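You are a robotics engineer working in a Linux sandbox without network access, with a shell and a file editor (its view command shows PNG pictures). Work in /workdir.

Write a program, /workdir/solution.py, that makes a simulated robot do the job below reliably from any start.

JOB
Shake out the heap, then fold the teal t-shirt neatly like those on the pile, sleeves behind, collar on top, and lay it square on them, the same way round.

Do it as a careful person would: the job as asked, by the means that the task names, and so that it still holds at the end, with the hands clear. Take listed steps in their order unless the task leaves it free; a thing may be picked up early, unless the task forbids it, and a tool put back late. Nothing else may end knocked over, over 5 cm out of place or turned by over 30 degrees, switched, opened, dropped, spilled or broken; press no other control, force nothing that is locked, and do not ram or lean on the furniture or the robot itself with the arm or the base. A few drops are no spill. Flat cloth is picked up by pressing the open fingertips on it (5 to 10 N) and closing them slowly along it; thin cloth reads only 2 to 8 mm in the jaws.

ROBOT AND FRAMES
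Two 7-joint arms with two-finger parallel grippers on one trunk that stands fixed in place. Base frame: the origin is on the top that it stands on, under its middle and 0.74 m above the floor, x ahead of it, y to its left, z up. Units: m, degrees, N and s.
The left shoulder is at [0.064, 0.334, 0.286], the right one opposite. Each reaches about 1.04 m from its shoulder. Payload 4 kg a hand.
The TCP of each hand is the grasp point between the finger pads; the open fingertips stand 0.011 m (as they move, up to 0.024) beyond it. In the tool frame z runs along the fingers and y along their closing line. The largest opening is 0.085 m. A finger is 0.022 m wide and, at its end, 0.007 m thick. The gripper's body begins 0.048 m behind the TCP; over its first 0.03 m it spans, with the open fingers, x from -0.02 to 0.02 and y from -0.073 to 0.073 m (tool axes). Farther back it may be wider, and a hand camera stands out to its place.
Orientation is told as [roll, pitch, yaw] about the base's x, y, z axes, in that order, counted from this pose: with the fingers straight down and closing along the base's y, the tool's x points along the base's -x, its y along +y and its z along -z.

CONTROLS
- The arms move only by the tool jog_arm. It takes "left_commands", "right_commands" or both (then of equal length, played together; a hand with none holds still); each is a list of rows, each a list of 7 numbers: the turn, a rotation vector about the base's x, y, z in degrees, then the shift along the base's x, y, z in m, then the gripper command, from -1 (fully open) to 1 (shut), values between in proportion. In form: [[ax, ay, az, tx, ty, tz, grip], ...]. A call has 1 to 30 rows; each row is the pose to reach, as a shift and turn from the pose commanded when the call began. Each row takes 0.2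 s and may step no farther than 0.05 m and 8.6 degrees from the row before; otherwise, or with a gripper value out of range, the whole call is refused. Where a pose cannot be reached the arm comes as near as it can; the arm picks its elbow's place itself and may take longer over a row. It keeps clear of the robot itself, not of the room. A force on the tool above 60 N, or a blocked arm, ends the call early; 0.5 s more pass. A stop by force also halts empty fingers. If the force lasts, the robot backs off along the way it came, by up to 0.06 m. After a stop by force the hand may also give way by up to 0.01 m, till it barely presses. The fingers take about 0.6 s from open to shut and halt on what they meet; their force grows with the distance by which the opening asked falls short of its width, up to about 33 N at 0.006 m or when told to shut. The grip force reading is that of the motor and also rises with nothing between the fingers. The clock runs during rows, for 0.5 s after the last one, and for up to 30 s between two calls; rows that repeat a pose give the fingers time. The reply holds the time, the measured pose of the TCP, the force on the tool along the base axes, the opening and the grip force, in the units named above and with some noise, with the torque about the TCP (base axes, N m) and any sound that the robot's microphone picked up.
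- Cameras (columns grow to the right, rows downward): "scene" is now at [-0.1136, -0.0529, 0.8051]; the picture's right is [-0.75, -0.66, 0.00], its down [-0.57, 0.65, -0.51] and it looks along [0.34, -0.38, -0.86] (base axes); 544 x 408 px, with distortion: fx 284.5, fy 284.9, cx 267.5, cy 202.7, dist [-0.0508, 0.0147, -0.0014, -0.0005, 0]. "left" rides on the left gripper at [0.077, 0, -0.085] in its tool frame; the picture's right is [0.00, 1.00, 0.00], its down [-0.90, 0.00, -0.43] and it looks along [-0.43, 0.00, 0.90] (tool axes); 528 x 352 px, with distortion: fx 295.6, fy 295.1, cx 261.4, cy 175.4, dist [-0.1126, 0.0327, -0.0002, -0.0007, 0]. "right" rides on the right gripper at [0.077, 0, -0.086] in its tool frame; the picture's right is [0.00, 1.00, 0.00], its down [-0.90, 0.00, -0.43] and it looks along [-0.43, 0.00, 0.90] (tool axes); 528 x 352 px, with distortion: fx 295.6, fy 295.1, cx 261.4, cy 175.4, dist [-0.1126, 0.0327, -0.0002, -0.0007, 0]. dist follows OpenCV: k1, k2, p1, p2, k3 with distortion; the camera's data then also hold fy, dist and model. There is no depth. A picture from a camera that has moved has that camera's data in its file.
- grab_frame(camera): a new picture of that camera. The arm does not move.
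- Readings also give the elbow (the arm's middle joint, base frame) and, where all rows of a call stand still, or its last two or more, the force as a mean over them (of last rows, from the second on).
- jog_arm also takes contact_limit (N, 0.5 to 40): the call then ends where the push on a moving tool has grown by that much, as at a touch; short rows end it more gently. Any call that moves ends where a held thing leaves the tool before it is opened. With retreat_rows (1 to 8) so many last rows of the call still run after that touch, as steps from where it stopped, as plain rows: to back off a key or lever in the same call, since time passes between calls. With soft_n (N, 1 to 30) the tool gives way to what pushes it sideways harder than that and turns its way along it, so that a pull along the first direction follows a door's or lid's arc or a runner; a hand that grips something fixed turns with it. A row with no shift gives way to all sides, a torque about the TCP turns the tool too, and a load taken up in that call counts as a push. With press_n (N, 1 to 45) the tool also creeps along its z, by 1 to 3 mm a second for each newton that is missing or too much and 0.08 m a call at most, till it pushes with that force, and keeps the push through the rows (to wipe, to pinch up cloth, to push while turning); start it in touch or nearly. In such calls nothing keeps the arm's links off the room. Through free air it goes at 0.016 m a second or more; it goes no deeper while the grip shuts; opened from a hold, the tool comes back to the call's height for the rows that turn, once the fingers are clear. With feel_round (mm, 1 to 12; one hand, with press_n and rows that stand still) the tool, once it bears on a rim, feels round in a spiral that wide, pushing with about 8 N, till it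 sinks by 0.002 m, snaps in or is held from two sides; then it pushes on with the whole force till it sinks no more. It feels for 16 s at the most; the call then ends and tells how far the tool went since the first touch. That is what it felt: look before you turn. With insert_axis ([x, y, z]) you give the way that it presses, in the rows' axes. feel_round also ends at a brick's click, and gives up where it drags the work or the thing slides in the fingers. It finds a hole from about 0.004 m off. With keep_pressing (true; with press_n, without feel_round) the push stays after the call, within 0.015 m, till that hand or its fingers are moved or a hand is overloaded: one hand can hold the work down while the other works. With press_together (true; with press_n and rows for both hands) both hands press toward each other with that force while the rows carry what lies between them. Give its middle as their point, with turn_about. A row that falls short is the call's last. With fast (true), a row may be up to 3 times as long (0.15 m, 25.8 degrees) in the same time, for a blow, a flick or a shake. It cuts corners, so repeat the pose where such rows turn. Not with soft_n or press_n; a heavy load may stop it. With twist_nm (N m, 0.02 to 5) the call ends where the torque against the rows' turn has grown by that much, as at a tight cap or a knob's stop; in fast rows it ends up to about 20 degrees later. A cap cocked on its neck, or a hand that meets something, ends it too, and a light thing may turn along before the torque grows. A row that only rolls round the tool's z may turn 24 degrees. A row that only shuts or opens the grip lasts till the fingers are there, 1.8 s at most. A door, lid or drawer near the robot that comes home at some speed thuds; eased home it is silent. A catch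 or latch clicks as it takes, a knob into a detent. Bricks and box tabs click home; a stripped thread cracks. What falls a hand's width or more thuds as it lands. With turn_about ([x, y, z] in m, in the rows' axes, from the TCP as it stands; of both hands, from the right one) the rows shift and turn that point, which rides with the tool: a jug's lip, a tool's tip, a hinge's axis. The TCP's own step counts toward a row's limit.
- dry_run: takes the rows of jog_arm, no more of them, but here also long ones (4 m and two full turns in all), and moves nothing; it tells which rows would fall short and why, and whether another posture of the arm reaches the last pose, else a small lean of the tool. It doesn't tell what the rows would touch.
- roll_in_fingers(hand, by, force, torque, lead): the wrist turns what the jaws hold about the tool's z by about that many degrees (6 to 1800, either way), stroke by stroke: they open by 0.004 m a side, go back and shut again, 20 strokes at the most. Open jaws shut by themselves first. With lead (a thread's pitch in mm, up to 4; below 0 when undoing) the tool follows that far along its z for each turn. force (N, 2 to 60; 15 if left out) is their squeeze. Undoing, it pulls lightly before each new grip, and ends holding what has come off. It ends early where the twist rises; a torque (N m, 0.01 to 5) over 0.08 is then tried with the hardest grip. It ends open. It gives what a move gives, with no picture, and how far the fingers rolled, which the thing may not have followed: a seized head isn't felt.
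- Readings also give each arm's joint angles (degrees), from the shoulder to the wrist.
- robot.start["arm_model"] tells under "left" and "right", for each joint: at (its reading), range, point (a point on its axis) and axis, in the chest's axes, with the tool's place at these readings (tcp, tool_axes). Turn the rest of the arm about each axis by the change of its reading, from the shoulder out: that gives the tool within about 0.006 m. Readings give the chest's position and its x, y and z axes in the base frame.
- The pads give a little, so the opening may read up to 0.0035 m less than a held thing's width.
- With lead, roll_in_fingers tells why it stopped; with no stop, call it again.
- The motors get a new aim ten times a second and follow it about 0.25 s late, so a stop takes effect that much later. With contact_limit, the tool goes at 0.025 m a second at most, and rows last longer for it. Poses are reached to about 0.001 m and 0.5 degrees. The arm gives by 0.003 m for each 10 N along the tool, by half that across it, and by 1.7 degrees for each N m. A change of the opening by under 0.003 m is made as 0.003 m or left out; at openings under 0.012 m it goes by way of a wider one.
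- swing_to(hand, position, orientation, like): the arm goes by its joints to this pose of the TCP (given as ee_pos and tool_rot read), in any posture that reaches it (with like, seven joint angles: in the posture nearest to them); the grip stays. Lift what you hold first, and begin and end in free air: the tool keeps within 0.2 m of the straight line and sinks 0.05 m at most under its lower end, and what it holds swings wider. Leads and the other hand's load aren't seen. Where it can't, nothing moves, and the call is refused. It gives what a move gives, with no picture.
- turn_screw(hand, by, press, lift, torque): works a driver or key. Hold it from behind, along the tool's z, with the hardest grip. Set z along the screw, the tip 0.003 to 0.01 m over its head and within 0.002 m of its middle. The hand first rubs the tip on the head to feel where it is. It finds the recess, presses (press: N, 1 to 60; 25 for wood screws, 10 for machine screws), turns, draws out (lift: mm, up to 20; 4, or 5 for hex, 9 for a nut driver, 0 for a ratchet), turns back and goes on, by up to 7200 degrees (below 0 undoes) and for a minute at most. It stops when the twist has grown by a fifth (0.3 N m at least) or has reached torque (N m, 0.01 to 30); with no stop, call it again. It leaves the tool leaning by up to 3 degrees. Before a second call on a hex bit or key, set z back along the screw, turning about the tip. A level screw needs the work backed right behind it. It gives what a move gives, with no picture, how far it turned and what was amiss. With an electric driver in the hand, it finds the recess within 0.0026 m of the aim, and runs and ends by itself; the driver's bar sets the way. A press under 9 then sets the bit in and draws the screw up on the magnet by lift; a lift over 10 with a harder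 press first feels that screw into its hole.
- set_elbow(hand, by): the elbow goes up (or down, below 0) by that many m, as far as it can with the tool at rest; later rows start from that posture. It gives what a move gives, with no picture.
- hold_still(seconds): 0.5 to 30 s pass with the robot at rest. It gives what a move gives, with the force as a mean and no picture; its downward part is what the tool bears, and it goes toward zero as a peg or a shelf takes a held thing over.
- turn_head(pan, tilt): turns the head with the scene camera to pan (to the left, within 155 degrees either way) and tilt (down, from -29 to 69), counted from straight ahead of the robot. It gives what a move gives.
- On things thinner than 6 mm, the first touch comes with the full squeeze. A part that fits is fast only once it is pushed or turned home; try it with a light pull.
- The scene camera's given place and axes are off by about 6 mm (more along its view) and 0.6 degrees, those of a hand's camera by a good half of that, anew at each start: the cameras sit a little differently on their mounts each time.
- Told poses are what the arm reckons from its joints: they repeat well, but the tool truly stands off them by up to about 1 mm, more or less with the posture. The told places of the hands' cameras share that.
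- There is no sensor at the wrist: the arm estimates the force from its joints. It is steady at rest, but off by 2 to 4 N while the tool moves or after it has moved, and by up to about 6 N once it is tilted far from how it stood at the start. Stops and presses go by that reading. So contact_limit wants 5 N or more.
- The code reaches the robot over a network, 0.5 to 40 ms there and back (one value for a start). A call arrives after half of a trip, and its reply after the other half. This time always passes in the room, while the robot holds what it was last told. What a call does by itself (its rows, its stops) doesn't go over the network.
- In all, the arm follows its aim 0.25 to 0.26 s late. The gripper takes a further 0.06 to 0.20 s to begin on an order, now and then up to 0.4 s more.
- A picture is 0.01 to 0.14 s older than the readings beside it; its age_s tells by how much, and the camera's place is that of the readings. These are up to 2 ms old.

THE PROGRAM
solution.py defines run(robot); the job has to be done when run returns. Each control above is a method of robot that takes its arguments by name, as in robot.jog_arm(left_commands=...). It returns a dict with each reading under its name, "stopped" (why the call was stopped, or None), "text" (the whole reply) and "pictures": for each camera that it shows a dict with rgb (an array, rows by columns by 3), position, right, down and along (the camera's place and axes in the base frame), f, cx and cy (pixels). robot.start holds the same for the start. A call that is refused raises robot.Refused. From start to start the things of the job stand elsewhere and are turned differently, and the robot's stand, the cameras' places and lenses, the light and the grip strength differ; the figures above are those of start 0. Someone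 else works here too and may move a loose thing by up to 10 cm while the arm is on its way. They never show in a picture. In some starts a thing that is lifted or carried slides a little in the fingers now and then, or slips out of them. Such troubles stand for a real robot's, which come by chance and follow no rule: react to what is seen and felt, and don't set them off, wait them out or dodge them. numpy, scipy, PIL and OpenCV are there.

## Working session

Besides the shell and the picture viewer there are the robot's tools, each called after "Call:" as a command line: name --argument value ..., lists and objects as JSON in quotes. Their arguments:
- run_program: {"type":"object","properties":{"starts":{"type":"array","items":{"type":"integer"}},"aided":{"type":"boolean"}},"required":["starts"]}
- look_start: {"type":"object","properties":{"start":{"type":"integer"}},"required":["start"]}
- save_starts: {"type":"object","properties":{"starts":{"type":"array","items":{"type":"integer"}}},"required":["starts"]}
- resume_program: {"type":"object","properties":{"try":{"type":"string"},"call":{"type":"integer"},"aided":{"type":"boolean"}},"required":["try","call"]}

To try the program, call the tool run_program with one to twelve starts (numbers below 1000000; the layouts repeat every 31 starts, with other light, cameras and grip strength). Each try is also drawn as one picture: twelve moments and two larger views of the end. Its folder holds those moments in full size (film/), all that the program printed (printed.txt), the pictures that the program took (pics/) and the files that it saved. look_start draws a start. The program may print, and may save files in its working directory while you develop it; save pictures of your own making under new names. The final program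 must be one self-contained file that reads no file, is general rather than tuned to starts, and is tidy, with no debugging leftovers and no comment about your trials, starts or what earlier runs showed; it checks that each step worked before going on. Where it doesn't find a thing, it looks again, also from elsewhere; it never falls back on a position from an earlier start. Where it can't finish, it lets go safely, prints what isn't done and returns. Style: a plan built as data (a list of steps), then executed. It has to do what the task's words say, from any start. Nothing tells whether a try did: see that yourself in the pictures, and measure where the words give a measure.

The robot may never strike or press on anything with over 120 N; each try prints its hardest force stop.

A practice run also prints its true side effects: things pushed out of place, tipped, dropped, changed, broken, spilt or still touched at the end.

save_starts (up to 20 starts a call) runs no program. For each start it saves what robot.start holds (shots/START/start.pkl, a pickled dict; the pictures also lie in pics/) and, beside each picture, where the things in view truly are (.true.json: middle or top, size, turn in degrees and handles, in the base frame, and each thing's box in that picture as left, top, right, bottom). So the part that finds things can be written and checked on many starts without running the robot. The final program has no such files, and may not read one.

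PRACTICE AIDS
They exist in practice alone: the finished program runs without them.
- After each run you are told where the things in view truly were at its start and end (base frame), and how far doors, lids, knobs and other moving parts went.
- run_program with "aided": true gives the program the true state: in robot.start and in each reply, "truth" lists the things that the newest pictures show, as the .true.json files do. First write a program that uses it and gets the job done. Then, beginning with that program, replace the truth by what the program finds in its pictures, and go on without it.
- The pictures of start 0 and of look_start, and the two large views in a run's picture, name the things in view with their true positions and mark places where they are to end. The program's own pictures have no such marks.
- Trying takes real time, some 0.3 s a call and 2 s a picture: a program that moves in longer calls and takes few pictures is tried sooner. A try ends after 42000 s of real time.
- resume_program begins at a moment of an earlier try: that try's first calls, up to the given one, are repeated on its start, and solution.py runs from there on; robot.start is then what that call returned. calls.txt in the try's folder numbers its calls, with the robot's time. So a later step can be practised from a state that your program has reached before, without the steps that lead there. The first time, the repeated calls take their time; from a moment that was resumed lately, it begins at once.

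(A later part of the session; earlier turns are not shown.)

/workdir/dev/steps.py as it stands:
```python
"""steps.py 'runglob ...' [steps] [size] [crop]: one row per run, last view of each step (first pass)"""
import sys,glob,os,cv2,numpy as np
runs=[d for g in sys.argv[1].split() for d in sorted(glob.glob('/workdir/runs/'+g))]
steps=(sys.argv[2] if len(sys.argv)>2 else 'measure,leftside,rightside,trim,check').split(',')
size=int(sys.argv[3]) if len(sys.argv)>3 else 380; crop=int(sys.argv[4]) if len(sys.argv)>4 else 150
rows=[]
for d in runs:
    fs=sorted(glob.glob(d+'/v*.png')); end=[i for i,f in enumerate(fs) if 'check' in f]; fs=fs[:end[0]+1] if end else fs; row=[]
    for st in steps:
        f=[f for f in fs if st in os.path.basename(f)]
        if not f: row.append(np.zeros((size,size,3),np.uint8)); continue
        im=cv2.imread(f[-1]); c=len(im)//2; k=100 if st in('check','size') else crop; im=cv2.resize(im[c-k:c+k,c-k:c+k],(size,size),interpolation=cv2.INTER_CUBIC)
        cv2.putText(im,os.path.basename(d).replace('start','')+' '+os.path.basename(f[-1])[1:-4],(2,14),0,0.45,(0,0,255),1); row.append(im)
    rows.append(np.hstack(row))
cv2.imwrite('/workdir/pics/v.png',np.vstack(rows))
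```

View /workdir/pics/v.png

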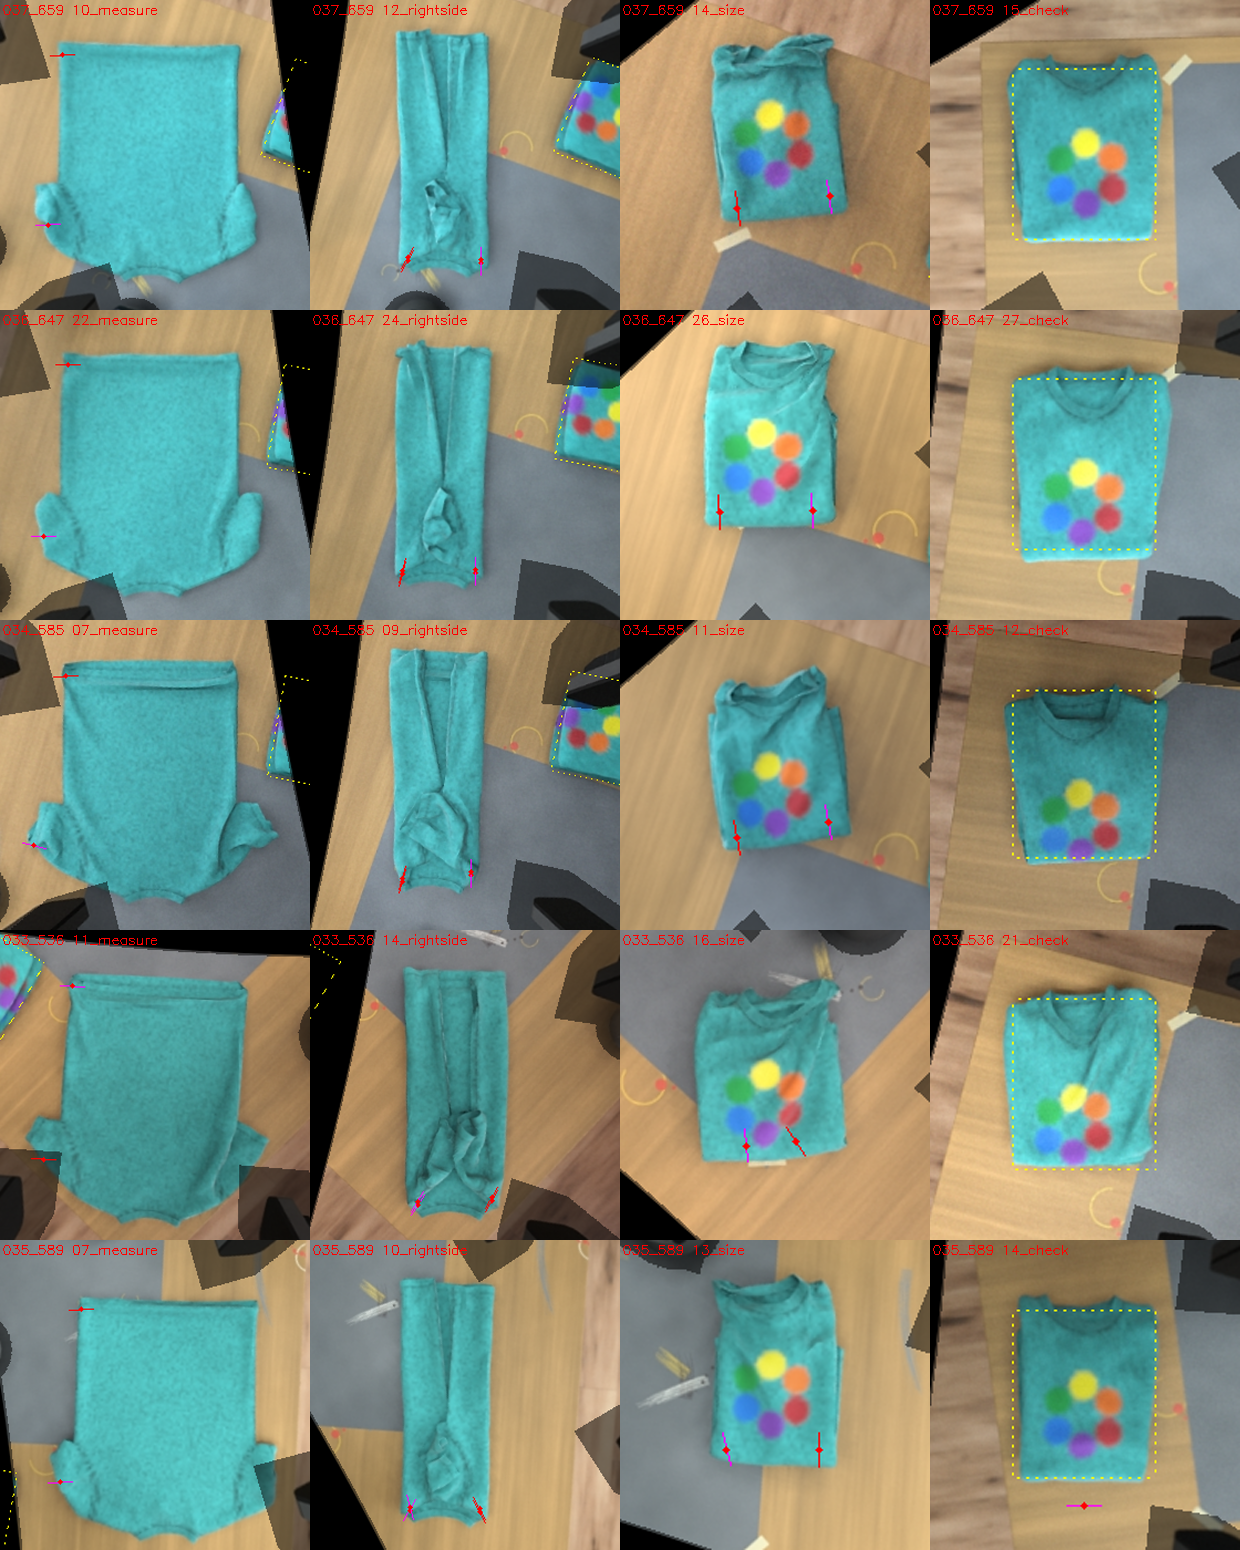

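```bash
cd /workdir/src; cat > /tmp/m.py <<'E'
import cv2,glob,numpy as np,sys
rows=[]
for r,lo,hi in (('037_start656',4,12),('037_start668',4,12),('037_start665',4,14),('037_start667',4,14)):
    fs=[f for f in sorted(glob.glob('/workdir/runs/%s/v*.png'%r)) if lo<=int(f.split('/v')[-1][:2])<=hi][:6]
    ims=[]
    for f in fs:
        im=cv2.resize(cv2.imread(f)[50:-50,50:-50],(270,270)); cv2.putText(im,r[-3:]+f.split('/')[-1][:-4],(3,14),0,0.45,(0,0,255),1); ims.append(im)
    while len(ims)<6: ims.append(ims[0]*0)
    rows.append(np.hstack(ims))
cv2.imwrite('/workdir/pics/v.png',np.vstack(rows))
E
python3 /tmp/m.py; PYTHONPATH=.:../dev:$PYTHONPATH python3 ../dev/flatq2.py '037_*' | cut -c1-200; grep -A8 "STEP measure" ../runs/037_start656/log.txt | cut -c1-200 | head -12
```

```text
T back down 037_651 0 L 0 [118. 160. 182. 160.] taut 0.97 0.0023 0.0023 turn  -84 from [0.31 0.12] org [ 0.54 -0.33]
B fwd down 037_652 0 L 1 [124. 163. 182. 136.] taut 0.97 0.0031 0.0031 turn  -93 from [0.23 0.19] org [0.18 0.08]
B fwd down 037_654 0 L 3 [108. 158. 179. 138.] taut 0.95 0.0037 0.0019 turn  -97 from [0.17 0.16] org [0.12 0.1 ]
T fwd down 037_656 0 L 5 [110. 153. 180. 158.] taut 0.93 0.0036 0.0029 turn   48 from [ 0.47 -0.06] org [ 0.16 -0.04]
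T fwd down 037_659 0 L 8 [115. 158. 182. 160.] taut 0.97 0.0036 0.0036 turn  -43 from [ 0.37 -0.  ] org [ 0.08 -0.  ]
T fwd down 037_664 0 L13 [117. 165. 180. 157.] taut 0.96 0.0033 0.0037 turn  -43 from [0.32 0.1 ] org [ 0.14 -0.04]
T fwd down 037_665 0 L14 [123. 164. 191. 162.] taut 0.97 0.0031 0.0029 turn   36 from [ 0.4 -0. ] org [0.12 0.05]
B fwd down 037_667 0 L16 [122. 158. 175. 141.] taut 0.96 0.0045 0.0035 turn -102 from [0.13 0.14] org [0.2 0.1]
T fwd up 037_668 0 L17 [114. 157. 183. 159.] taut 0.95 0.0031 0.0031 turn  -11 from [ 0.13 -0.04] org [0.12 0.01]
B fwd down 037_669 0 L18 [124. 168. 183. 137.] taut 0.97 0.0031 0.0031 turn  -88 from [0.2  0.15] org [0.19 0.08]
B fwd down 037_677 0 L26 [106. 158. 181. 134.] taut 0.93 0.0035 0.0032 turn  -89 from [0.24 0.18] org [0.14 0.06]
T back down 037_679 0 L28 [119. 159. 183. 158.] taut 0.98 0.0036 0.0032 turn  -44 from [0.41 0.03] org [ 0.62 -0.27]
~ ('T', 'back', 'down') 2 [119. 160. 182. 159.] [0. 0. 0. 1.]
~ ('B', 'fwd', 'down') 5 [122. 158. 181. 137.] [8. 4. 3. 2.]
~ ('T', 'fwd', 'down') 4 [116. 161. 181. 159.] [5. 5. 4. 2.]
~ ('T', 'fwd', 'up') 1 [114. 157. 183. 159.] [0. 0. 0. 0.]
 196.6  1395 STEP measure after call 66
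 199.7  1463    swing_to left 0.031 [11.6, 20.0, -14.7, 80.2, -12.9, 82.0, 96.3]
 205.5  1529    truth own [[0.681, 0.028, 0.011], [0.638, -0.201, 0.043], [0.417, -0.166, 0.001], [0.393, 0.179, 0.013]] neck [0.283, -0.035, 0.002] top 0.073 open 0.74
 205.5  1529    look v07_measure.png left eye [0.404, 0.04, 0.442]
 214.8  1538    truth own [[0.681, 0.028, 0.011], [0.638, -0.201, 0.043], [0.417, -0.166, 0.001], [0.393, 0.179, 0.013]] neck [0.283, -0.035, 0.002] top 0.073 open 0.74
 214.8  1538    look v08_measure.png right eye [0.473, 0.0, 0.561]
 214.8  1538 TROUBLE I can't make out the shirt's sides -> unfold l w0.0851 g0 z0.270 F[0.6, -0.8, -0.2] r w0.0851 g0 z0.456 F[0.8, -0.2, 0.2]
 216.7  1539 STEP shake after call 75
 217.4  1541    truth own [[0.681, 0.028, 0.011], [0.638, -0.201, 0.043], [0.417, -0.166, 0.001], [0.393, 0.179, 0.013]] neck [0.283, -0.035, 0.002] top 0.073 open 0.74
--
 290.5  2258 STEP measure after call 108
 293.0  2262    swing_to left 0.032 [11.2, 20.1, -15.2, 80.2, -12.8, 82.1, 96.3]
```

View /workdir/pics/v.png

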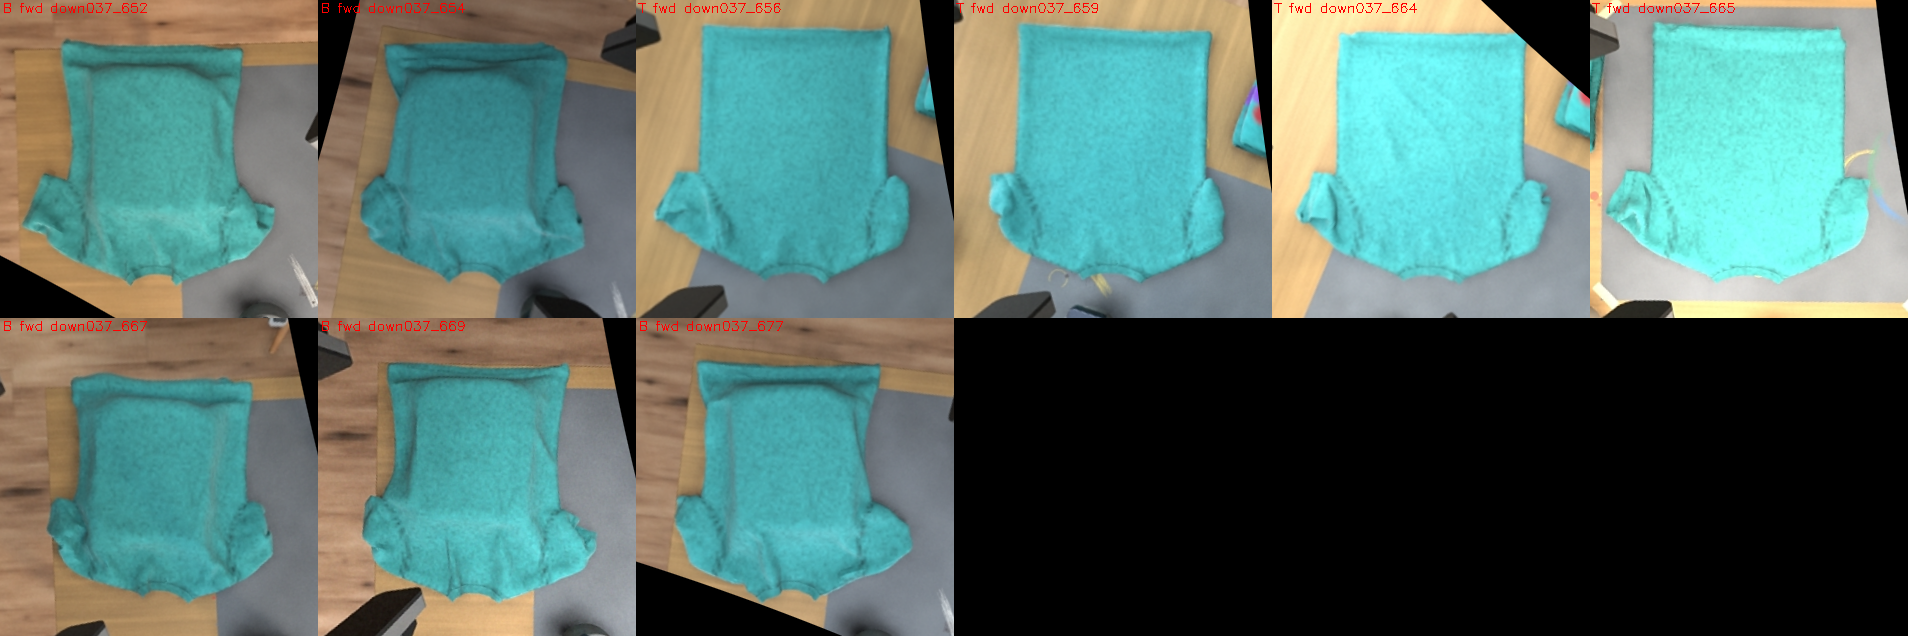

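```bash
cd /workdir/src; python3 /tmp/m.py; sed -n '/STEP spread/,/STEP measure/p' ../runs/037_start656/log.txt | cut -c1-200 | head -16;  grep -E "STEP|TROUBLE|pinched|regrip|outline|box" ../runs/037_start665/log.txt | cut -c1-190 | sed -n '8,34p'
```

```text
 154.2   935 STEP spread after call 49
 164.6   944    truth own [[0.686, 0.251, 0.005], [0.527, -0.028, 0.007], [0.267, 0.053, 0.006], [0.457, 0.387, 0.022]] neck [0.477, 0.17, 0.006] top 0.042 open 0.64
 164.6   944    look v06_spread.png left eye [0.455, 0.16, 0.562]
 164.6   944    front up False
 164.6   945    route 3.5 l at [0.668, 0.234] yaw 241 lean 6/30 r at [0.538, -0.002] yaw 61 lean 0/8
 173.0   952    shift left 0.006
 175.2   954    shift right 0.004
 180.8  1028    pinched l w0.0040 g21 z0.026 F[-2.7, 0.0, 7.6] r w0.0025 g21 z0.027 F[-0.1, 0.5, 7.5]
 186.9  1180    STOP jog_arm stopped in row 2 (left hand): the force on the tool changed by as much as was asked; the commanded pose now lies on the 
 186.9  1180    taut 0.303 l w0.0036 g20 z0.470 F[-0.4, -1.6, -0.1] r w0.0025 g22 z0.471 F[-0.2, 4.2, 0.3]
 196.6  1395 STEP measure after call 66
 250.6  2006 STEP spread after call 91
 261.3  2014    truth own [[0.703, 0.208, 0.005], [0.549, -0.073, 0.002], [0.29, 0.082, 0.013], [0.452, 0.394, 0.017]] neck [0.424, 0.157, 0.002] top 0.037 open 0.71
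 261.3  2014    look v11_spread.png left eye [0.455, 0.161, 0.563]
 261.3  2014    front up False
 261.3  2015    route 3.7 l at [0.686, 0.189] yaw 251 lean 6/30 r at [0.558, -0.046] yaw 61 lean 0/8
 210.9  1077    pinched l w0.0031 g43 z0.026 F[-0.1, 1.3, 6.9] r w0.0029 g44 z0.026 F[-1.6, 1.3, 7.8]
 226.2  1457 STEP measure after call 71
 242.8  1472    outline s -0.0 0.441 0.03:-127/119 0.06:-182/178 0.12:-202/240 0.18:-181/213 0.24:-161/163 0.30:-163/162 0.36:-162/162 0.40:-165/161
 242.8  1472 STEP left side after call 78
 258.8  1572    pinched l w0.0029 g44 z0.029 F[-1.4, 1.9, 3.2] r w0.0024 g44 z0.028 F[2.0, 1.2, 6.2]
 272.3  1676    outline s 0.0 0.45 0.03:-128/81 0.06:-182/80 0.12:-202/78 0.18:-184/78 0.24:-160/82 0.30:-162/82 0.36:-162/82 0.40:-164/82
 272.3  1676 STEP right side after call 91
 289.1  1747    pinched l w0.0019 g44 z0.027 F[-1.1, -0.6, 3.3] r w0.0043 g6 z0.028 F[0.7, -3.3, 13.5]
 304.2  1840    outline s -0.0 0.449 0.03:-76/84 0.06:-76/81 0.12:-76/80 0.18:-80/80 0.24:-82/82 0.30:-84/82 0.36:-86/84 0.40:-86/84
 304.2  1840 STEP trim after call 105
 304.2  1840    outline s -0.0 0.448 0.03:-77/83 0.06:-77/80 0.12:-77/79 0.18:-80/80 0.24:-82/82 0.30:-84/83 0.36:-85/85 0.40:-85/85
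 304.2  1840 STEP half after call 105
 304.2  1840    outline s -0.0 0.448 0.03:-79/81 0.06:-78/79 0.12:-78/78 0.18:-81/79 0.24:-82/82 0.30:-84/82 0.36:-85/85 0.40:-84/86
 344.2  2127    regrip l w0.0000 g0 z0.030 F[0.0, -0.9, 0.1] r w0.0029 g9 z0.030 F[3.1, 0.8, -0.5]
 350.4  2227    regrip l w0.0019 g0 z0.030 F[-0.7, -1.3, -0.2] r w0.0024 g9 z0.031 F[3.1, 0.9, -0.6]
 356.5  2329    regrip l w0.0019 g0 z0.030 F[-0.9, -1.6, -0.1] r w0.0029 g7 z0.031 F[2.9, 1.0, -0.7]
 356.5  2329    pinched l w0.0019 g0 z0.030 F[-0.9, -1.6, -0.1] r w0.0029 g7 z0.031 F[2.9, 1.0, -0.7]
 363.4  2428 STEP fetch after call 118
 367.6  2432    box [0.473, 0.385] -1.612 0.222 0.188 sticks 0.0
 367.6  2432 STEP size after call 121
 377.5  2440    box [0.536, 0.02] 8.387 0.223 0.212 sticks 0.001
 377.5  2440 TROUBLE it hasn't come out the size of those on the pile -> unfold l w0.0847 g0 z0.395 F[-0.1, 1.6, 0.3] r w0.0216 g0 z0.270 F[0.3, -1.1, 0.1]
 379.4  2441 STEP unfold after call 126
 404.6  2554 TROUBLE the left hand caught no cloth -> None l w0.0000 g36 z0.026 F[-1.6, -0.5, 6.8] r w0.0036 g41 z0.032 F[0.8, -0.8, 6.9]
 408.8  2638 STEP unfold after call 136
 431.4  2857    regrip l w0.0031 g44 z0.028 F[-1.3, 0.3, 7.2] r w0.0048 g44 z0.031 F[2.3, -1.2, 1.9]
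 431.4  2857    pinched l w0.0031 g44 z0.028 F[-1.3, 0.3, 7.2] r w0.0048 g44 z0.031 F[2.3, -1.2, 1.9]
```

View /workdir/pics/v.png

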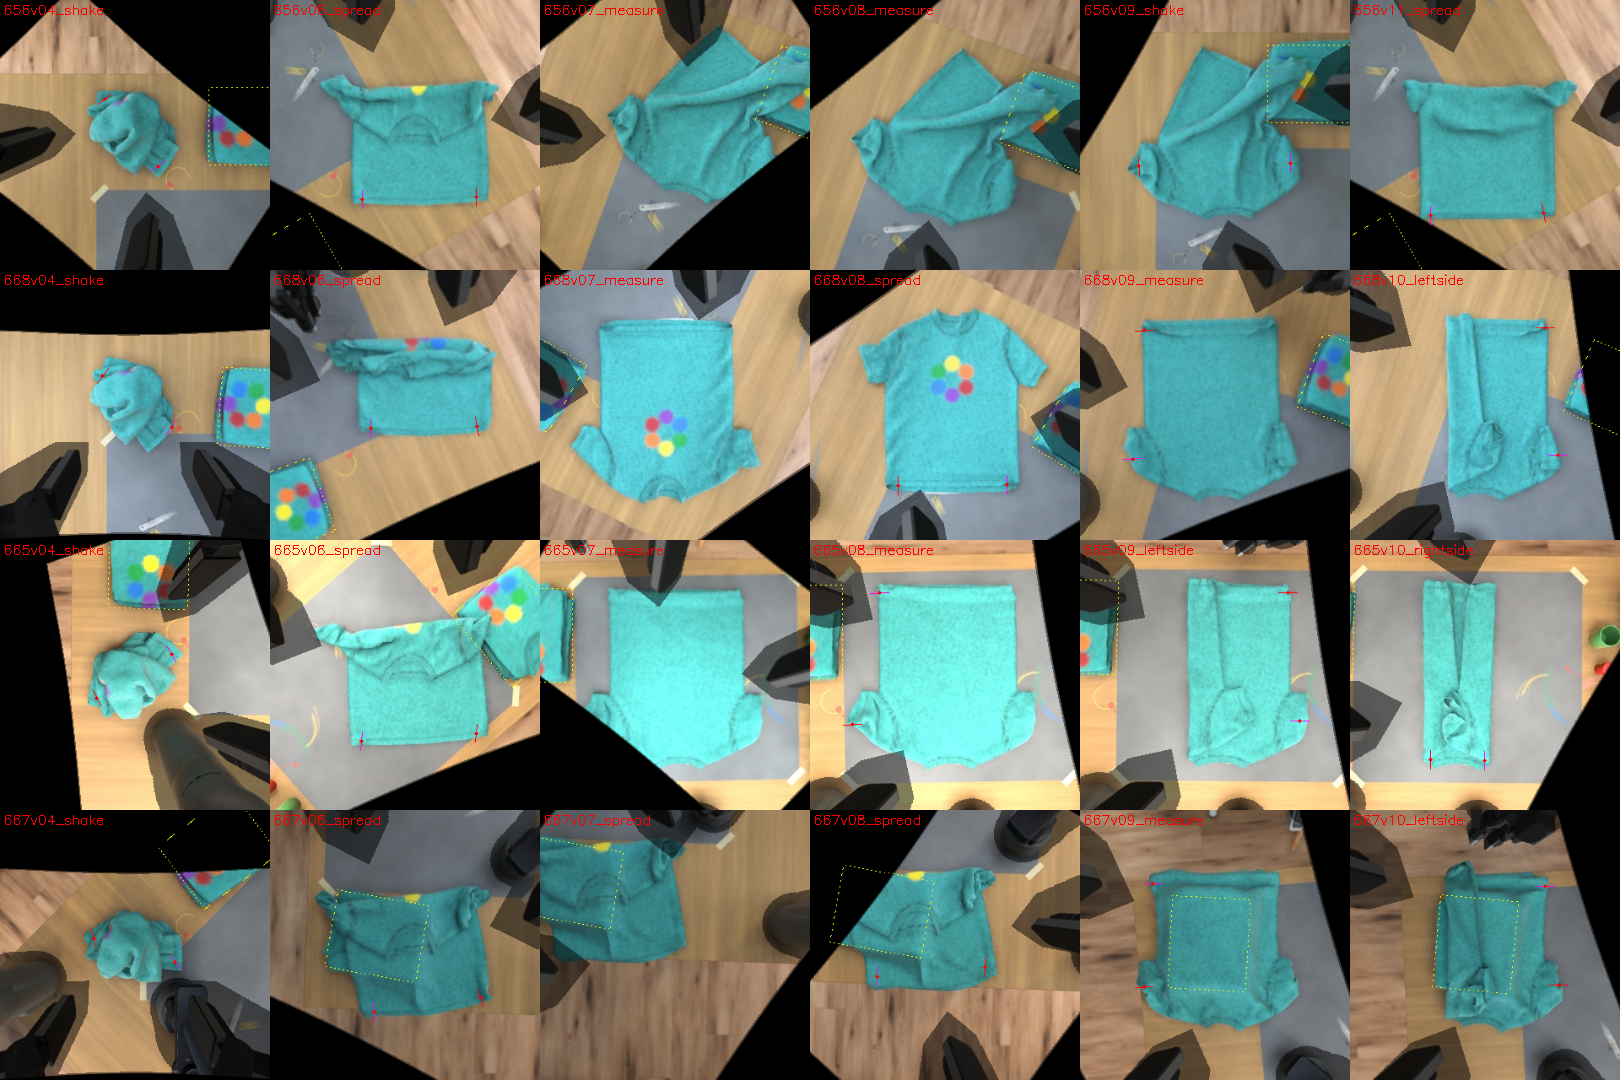

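```bash
cd /workdir/dev; python3 steps.py '037_start665 037_start664 037_start652 035_start603 035_start615' rightside,size,top,check 310 130; cd ../src; sed -n '/def work_fingers/,/def pinch/p;/def holds/,+4p' c_robot.py; grep -n "FIRM_GRIP\|PRESS" c_robot.py a_head.py| head; grep -H regrip ../runs/03[3-7]*/log.txt | cut -c9-140
```

```text
    def holds(self, hand):
        return self.gap[hand] == 0 and EMPTY_GAP < self.state[hand + '_width'] < CLOTH_GAP

    def play(self, rows, **options):
        """Play rows of pose and gap for one or both hands; tells why it stopped, if it did."""
    def work_fingers(self, hands, gaps, rise=0.0):
        rows = [[0, 0, 0, 0, 0, rise, grip_command(gap)] for gap in gaps]
        self.call('jog_arm', **{hand + '_commands': rows for hand in hands})
        self.gap.update({hand: gaps[-1] for hand in hands})

    def pinch(self, route, firm=True):
c_robot.py:6:PRESS, TOUCH, BUMP, FIRM_GRIP = 7.0, 8.0, 16.0, 12.0
c_robot.py:211:        self.call('jog_arm', **commands, press_n=PRESS)
c_robot.py:213:            weak = [hand for hand in route.keys if firm and self.state[hand + '_gripper_force'] < FIRM_GRIP]
--
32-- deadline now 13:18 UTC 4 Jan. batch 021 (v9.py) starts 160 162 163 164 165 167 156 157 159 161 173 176
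33:- 021 findings: A table folds all neat (0.216-0.226 x 0.174-0.189). carry baseline (gap .07, at .04) good (160); inside/backward-lean variants worse; regrip in carry lost the hem 3/3 (162,163,165). B: slide on + pile_at 0.11-0.135 good (156,159,161), slide off bad, 0.15 sleeve sticks out
34-## context 9
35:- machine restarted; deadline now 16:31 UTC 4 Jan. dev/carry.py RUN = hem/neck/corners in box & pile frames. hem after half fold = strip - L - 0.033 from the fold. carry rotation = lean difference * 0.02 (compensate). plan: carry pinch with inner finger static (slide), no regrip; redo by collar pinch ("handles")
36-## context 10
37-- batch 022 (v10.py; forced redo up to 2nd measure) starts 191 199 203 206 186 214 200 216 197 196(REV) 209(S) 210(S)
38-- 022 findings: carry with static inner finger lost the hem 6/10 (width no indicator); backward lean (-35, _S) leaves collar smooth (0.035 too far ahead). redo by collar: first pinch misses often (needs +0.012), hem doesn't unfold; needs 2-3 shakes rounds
033_start534/log.txt: 141.3   680    regrip l w0.0044 g45 z0.028 F[-1.4, 0.9, 7.1] r w0.0039 g45 z0.026 F[0.1, -0.1, 0.0]
033_start535/log.txt: 143.4   709    regrip l w0.0049 g36 z0.029 F[-1.9, -0.5, 1.1] r w0.0038 g27 z0.027 F[-0.7, -0.3, 6.5]
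033_start536/log.txt: 141.9   689    regrip l w0.0056 g19 z0.028 F[-0.8, 0.2, 7.7] r w0.0044 g26 z0.027 F[1.6, 0.3, 1.2]
033_start536/log.txt: 196.6  1302    regrip l w0.0032 g7 z0.029 F[0.7, -1.4, 0.2] r w0.0032 g26 z0.026 F[-0.1, 0.3, 6.3]
033_start536/log.txt: 415.9  2275    regrip l w0.0044 g26 z0.028 F[-0.1, -1.1, 0.6] r w0.0044 g22 z0.029 F[-1.6, -0.5, 6.5]
033_start537/log.txt: 144.2   819    regrip l w0.0059 g24 z0.028 F[-0.6, 1.1, 7.9] r w0.0045 g14 z0.027 F[-2.5, -1.8, 2.5]
033_start539/log.txt: 140.6   707    regrip l w0.0047 g36 z0.028 F[0.5, 0.6, 3.1] r w0.0035 g36 z0.027 F[-0.4, -1.5, 8.1]
033_start539/log.txt: 319.9  1759    regrip l w0.0032 g36 z0.028 F[-0.1, -2.2, 7.2] r w0.0032 g35 z0.031 F[-0.4, -0.5, -0.3]
033_start544/log.txt: 147.0   894    regrip l w0.0067 g13 z0.029 F[1.0, -0.1, 3.8] r w0.0031 g35 z0.026 F[-0.8, 0.9, 7.3]
033_start544/log.txt: 321.9  1980    regrip l w0.0039 g34 z0.031 F[0.6, -1.2, 0.5] r w0.0039 g35 z0.029 F[2.0, 1.6, 6.2]
033_start547/log.txt: 304.1  1667    regrip l w0.0032 g23 z0.030 F[0.6, -0.8, -1.2] r w0.0040 g23 z0.029 F[2.4, -0.6, 6.7]
033_start550/log.txt: 139.3   680    regrip l w0.0047 g34 z0.030 F[-0.1, -0.4, 1.5] r w0.0040 g34 z0.027 F[0.3, -0.9, 0.6]
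033_start551/log.txt: 142.0   713    regrip l w0.0053 g27 z0.029 F[-0.5, 1.3, 7.3] r w0.0035 g27 z0.028 F[-0.5, -0.6, 2.5]
033_start551/log.txt: 311.8  1854    regrip l w0.0032 g8 z0.029 F[-0.6, -0.3, 0.6] r w0.0045 g26 z0.028 F[0.6, 1.3, 7.0]
033_start552/log.txt: 195.6  1153    regrip l w0.0036 g6 z0.028 F[0.9, -1.5, -0.8] r w0.0027 g24 z0.026 F[0.6, 0.1, 8.3]
033_start554/log.txt: 141.4   715    regrip l w0.0049 g45 z0.030 F[-1.1, -0.7, 2.0] r w0.0043 g45 z0.027 F[-1.5, 0.2, 7.1]
033_start554/log.txt: 325.6  1857    regrip l w0.0029 g11 z0.031 F[1.2, -1.9, 2.7] r w0.0023 g45 z0.029 F[0.0, 1.5, 7.3]
034_start559/log.txt: 150.5   344    regrip l w0.0060 g17 z0.031 F[-0.4, -0.5, 7.2] r w0.0036 g22 z0.028 F[0.5, 0.1, 1.3]
034_start559/log.txt: 206.2  1094    regrip l w0.0028 g5 z0.029 F[-1.5, -1.0, -1.0] r w0.0028 g23 z0.026 F[-2.0, -0.2, 7.2]
034_start563/log.txt: 141.7   656    regrip l w0.0049 g32 z0.029 F[0.9, 0.5, 1.9] r w0.0035 g31 z0.027 F[0.0, -0.7, 6.9]
034_start563/log.txt: 321.1  2018    regrip l w0.0035 g32 z0.029 F[1.5, -1.0, 2.1] r w0.0032 g14 z0.030 F[0.1, -0.7, 0.9]
034_start565/log.txt: 140.4   654    regrip l w0.0048 g34 z0.030 F[0.3, 0.4, 1.7] r w0.0048 g35 z0.026 F[1.6, -1.0, 6.9]
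034_start566/log.txt: 144.1   661    regrip l w0.0053 g26 z0.029 F[-1.6, 0.1, 1.9] r w0.0045 g27 z0.027 F[1.1, -0.8, 2.4]
034_start571/log.txt: 308.3  1789    regrip l w0.0019 g24 z0.029 F[1.2, -1.6, 7.2] r w0.0038 g24 z0.029 F[-1.1, -0.4, 2.7]
034_start577/log.txt: 141.5   683    regrip l w0.0029 g42 z0.027 F[-0.2, 2.3, 6.9] r w0.0047 g41 z0.030 F[-0.1, 1.3, 1.6]
034_start579/log.txt: 138.6   288    regrip l w0.0064 g11 z0.031 F[0.8, -0.1, 1.1] r w0.0038 g21 z0.027 F[0.4, 0.3, 7.4]
034_start579/log.txt: 195.5   990    regrip l w0.0038 g20 z0.026 F[0.2, 1.7, 7.2] r w0.0032 g3 z0.029 F[-1.6, -0.2, 2.3]
034_start579/log.txt: 308.9  1937    regrip l w0.0032 g21 z0.028 F[0.6, 1.0, 6.7] r w0.0038 g21 z0.030 F[-0.3, -1.5, 0.4]
034_start587/log.txt: 148.8   667    regrip l w0.0026 g34 z0.028 F[3.1, 0.9, 7.4] r w0.0058 g23 z0.030 F[-0.4, -0.8, 2.6]
035_start591/log.txt: 165.8   575    regrip l w0.0055 g18 z0.029 F[-1.3, 0.0, 6.9] r w0.0040 g9 z0.031 F[-2.0, -1.8, 2.0]
035_start600/log.txt: 334.4  1684    regrip l w0.0028 g38 z0.029 F[1.0, -0.7, 9.7] r w0.0024 g38 z0.029 F[-0.8, 0.4, 0.8]
035_start603/log.txt: 343.2  1683    regrip l w0.0033 g37 z0.028 F[0.4, 1.7, 6.7] r w0.0041 g13 z0.029 F[0.4, 0.1, 2.5]
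035_start603/log.txt: 758.9  3669    regrip l w0.0033 g37 z0.028 F[2.1, -1.5, 7.9] r w0.0048 g37 z0.028 F[-1.9, 2.7, 1.3]
035_start603/log.txt: 928.6  4473    regrip l w0.0041 g37 z0.026 F[-0.3, -0.3, 1.7] r w0.0037 g36 z0.026 F[1.1, 0.7, 6.8]
035_start603/log.txt: 977.4  4748    regrip l w0.0041 g12 z0.028 F[0.6, -0.3, 1.7] r w0.0033 g37 z0.026 F[-0.1, -1.9, 8.1]
035_start604/log.txt: 146.2   591    regrip l w0.0032 g26 z0.029 F[2.8, 0.9, 8.0] r w0.0052 g26 z0.030 F[-0.7, 0.5, 1.4]
035_start605/log.txt: 142.2   527    regrip l w0.0041 g11 z0.032 F[0.3, -1.7, -0.9] r w0.0037 g6 z0.026 F[1.0, -0.2, -0.1]
035_start605/log.txt: 202.5  1234    regrip l w0.0061 g15 z0.032 F[-0.5, -0.5, 7.5] r w0.0037 g27 z0.034 F[-1.2, 1.9, 2.4]
035_start605/log.txt: 376.0  2610    regrip l w0.0020 g27 z0.027 F[-0.6, 1.8, 7.1] r w0.0037 g27 z0.029 F[-0.3, -1.1, 2.5]
035_start605/log.txt: 511.9  3480    regrip l w0.0000 g22 z0.028 F[0.8, 0.1, 6.2] r w0.0041 g9 z0.028 F[0.3, 0.1, 1.6]
035_start605/log.txt: 951.9  5149    regrip l w0.0041 g28 z0.028 F[-1.6, 0.0, 1.3] r w0.0024 g26 z0.029 F[1.3, 0.1, 1.5]
035_start614/log.txt: 144.0   564    regrip l w0.0051 g35 z0.029 F[0.5, -0.6, 2.4] r w0.0037 g35 z0.026 F[0.2, 2.1, 7.1]
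035_start614/log.txt: 207.3  1266    regrip l w0.0027 g35 z0.027 F[0.2, 1.3, 6.6] r w0.0031 g4 z0.028 F[0.5, 1.0, 1.0]
035_start615/log.txt: 153.0   487    regrip l w0.0040 g11 z0.029 F[2.2, -1.6, -1.2] r w0.0040 g42 z0.028 F[1.0, 0.2, 7.3]
035_start615/log.txt: 319.4  1945    regrip l w0.0040 g13 z0.031 F[0.9, -1.9, -0.1] r w0.0048 g12 z0.028 F[-0.3, 1.0, 7.2]
037_start652/log.txt: 317.0  2090    regrip l w0.0035 g32 z0.030 F[1.3, -2.9, 8.3] r w0.0027 g5 z0.029 F[0.7, -0.4, 1.8]
037_start652/log.txt: 323.2  2219    regrip l w0.0035 g32 z0.030 F[1.3, -2.9, 8.4] r w0.0027 g3 z0.030 F[0.7, -0.4, -0.4]
037_start652/log.txt: 329.3  2346    regrip l w0.0035 g32 z0.030 F[1.4, -2.9, 8.5] r w0.0027 g3 z0.030 F[1.2, -0.3, -0.1]
037_start654/log.txt: 168.4   550    regrip l w0.0053 g38 z0.031 F[-0.3, -0.4, 1.5] r w0.0028 g38 z0.028 F[0.7, -1.1, 6.7]
037_start654/log.txt: 318.6  2247    regrip l w0.0031 g38 z0.029 F[3.4, 0.3, 6.7] r w0.0040 g13 z0.030 F[1.0, -0.2, 1.0]
037_start659/log.txt: 147.9   469    regrip l w0.0060 g11 z0.029 F[-1.7, -0.1, 2.5] r w0.0044 g21 z0.026 F[0.7, 0.5, 7.0]
037_start659/log.txt: 149.6   528    regrip l w0.0060 g12 z0.030 F[-1.5, -0.5, 1.0] r w0.0044 g21 z0.026 F[0.7, 0.5, 7.0]
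037_start659/log.txt: 151.6   611    regrip l w0.0060 g12 z0.030 F[-1.8, -0.6, 1.1] r w0.0044 g22 z0.026 F[0.7, 0.4, 7.0]
037_start664/log.txt: 148.1   614    regrip l w0.0048 g34 z0.029 F[-1.4, 1.5, 1.5] r w0.0044 g31 z0.026 F[2.3, 2.4, 7.8]
037_start664/log.txt: 317.6  2304    regrip l w0.0041 g12 z0.029 F[-0.7, -1.1, -0.8] r w0.0037 g10 z0.029 F[0.8, -0.4, 2.4]
037_start664/log.txt: 323.8  2418    regrip l w0.0041 g13 z0.030 F[-1.7, -0.6, -0.2] r w0.0041 g7 z0.030 F[0.7, 1.9, 0.6]
037_start664/log.txt: 329.9  2529    regrip l w0.0041 g13 z0.030 F[-1.9, -0.7, -0.2] r w0.0041 g7 z0.030 F[-0.5, 1.0, 0.7]
037_start665/log.txt: 344.2  2127    regrip l w0.0000 g0 z0.030 F[0.0, -0.9, 0.1] r w0.0029 g9 z0.030 F[3.1, 0.8, -0.5]
037_start665/log.txt: 350.4  2227    regrip l w0.0019 g0 z0.030 F[-0.7, -1.3, -0.2] r w0.0024 g9 z0.031 F[3.1, 0.9, -0.6]
037_start665/log.txt: 356.5  2329    regrip l w0.0019 g0 z0.030 F[-0.9, -1.6, -0.1] r w0.0029 g7 z0.031 F[2.9, 1.0, -0.7]
037_start665/log.txt: 431.4  2857    regrip l w0.0031 g44 z0.028 F[-1.3, 0.3, 7.2] r w0.0048 g44 z0.031 F[2.3, -1.2, 1.9]
037_start665/log.txt: 488.2  3184    regrip l w0.0041 g14 z0.033 F[0.3, -1.9, 0.9] r w0.0036 g44 z0.027 F[-1.3, -2.3, 6.9]
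037_start667/log.txt: 237.0  1488    regrip l w0.0045 g41 z0.028 F[1.0, 0.4, 1.0] r w0.0035 g37 z0.027 F[-0.7, -1.2, 5.9]
037_start669/log.txt: 160.1   670    regrip l w0.0059 g12 z0.033 F[-1.0, -2.5, 1.9] r w0.0043 g29 z0.027 F[0.2, 0.4, 6.7]
037_start669/log.txt: 162.4   768    regrip l w0.0053 g29 z0.034 F[-1.3, -2.6, 1.0] r w0.0043 g28 z0.027 F[0.2, 0.5, 6.6]
037_start677/log.txt: 169.0   468    regrip l w0.0032 g42 z0.028 F[1.1, -1.5, 7.6] r w0.0035 g42 z0.029 F[-0.5, -0.1, 0.1]
```

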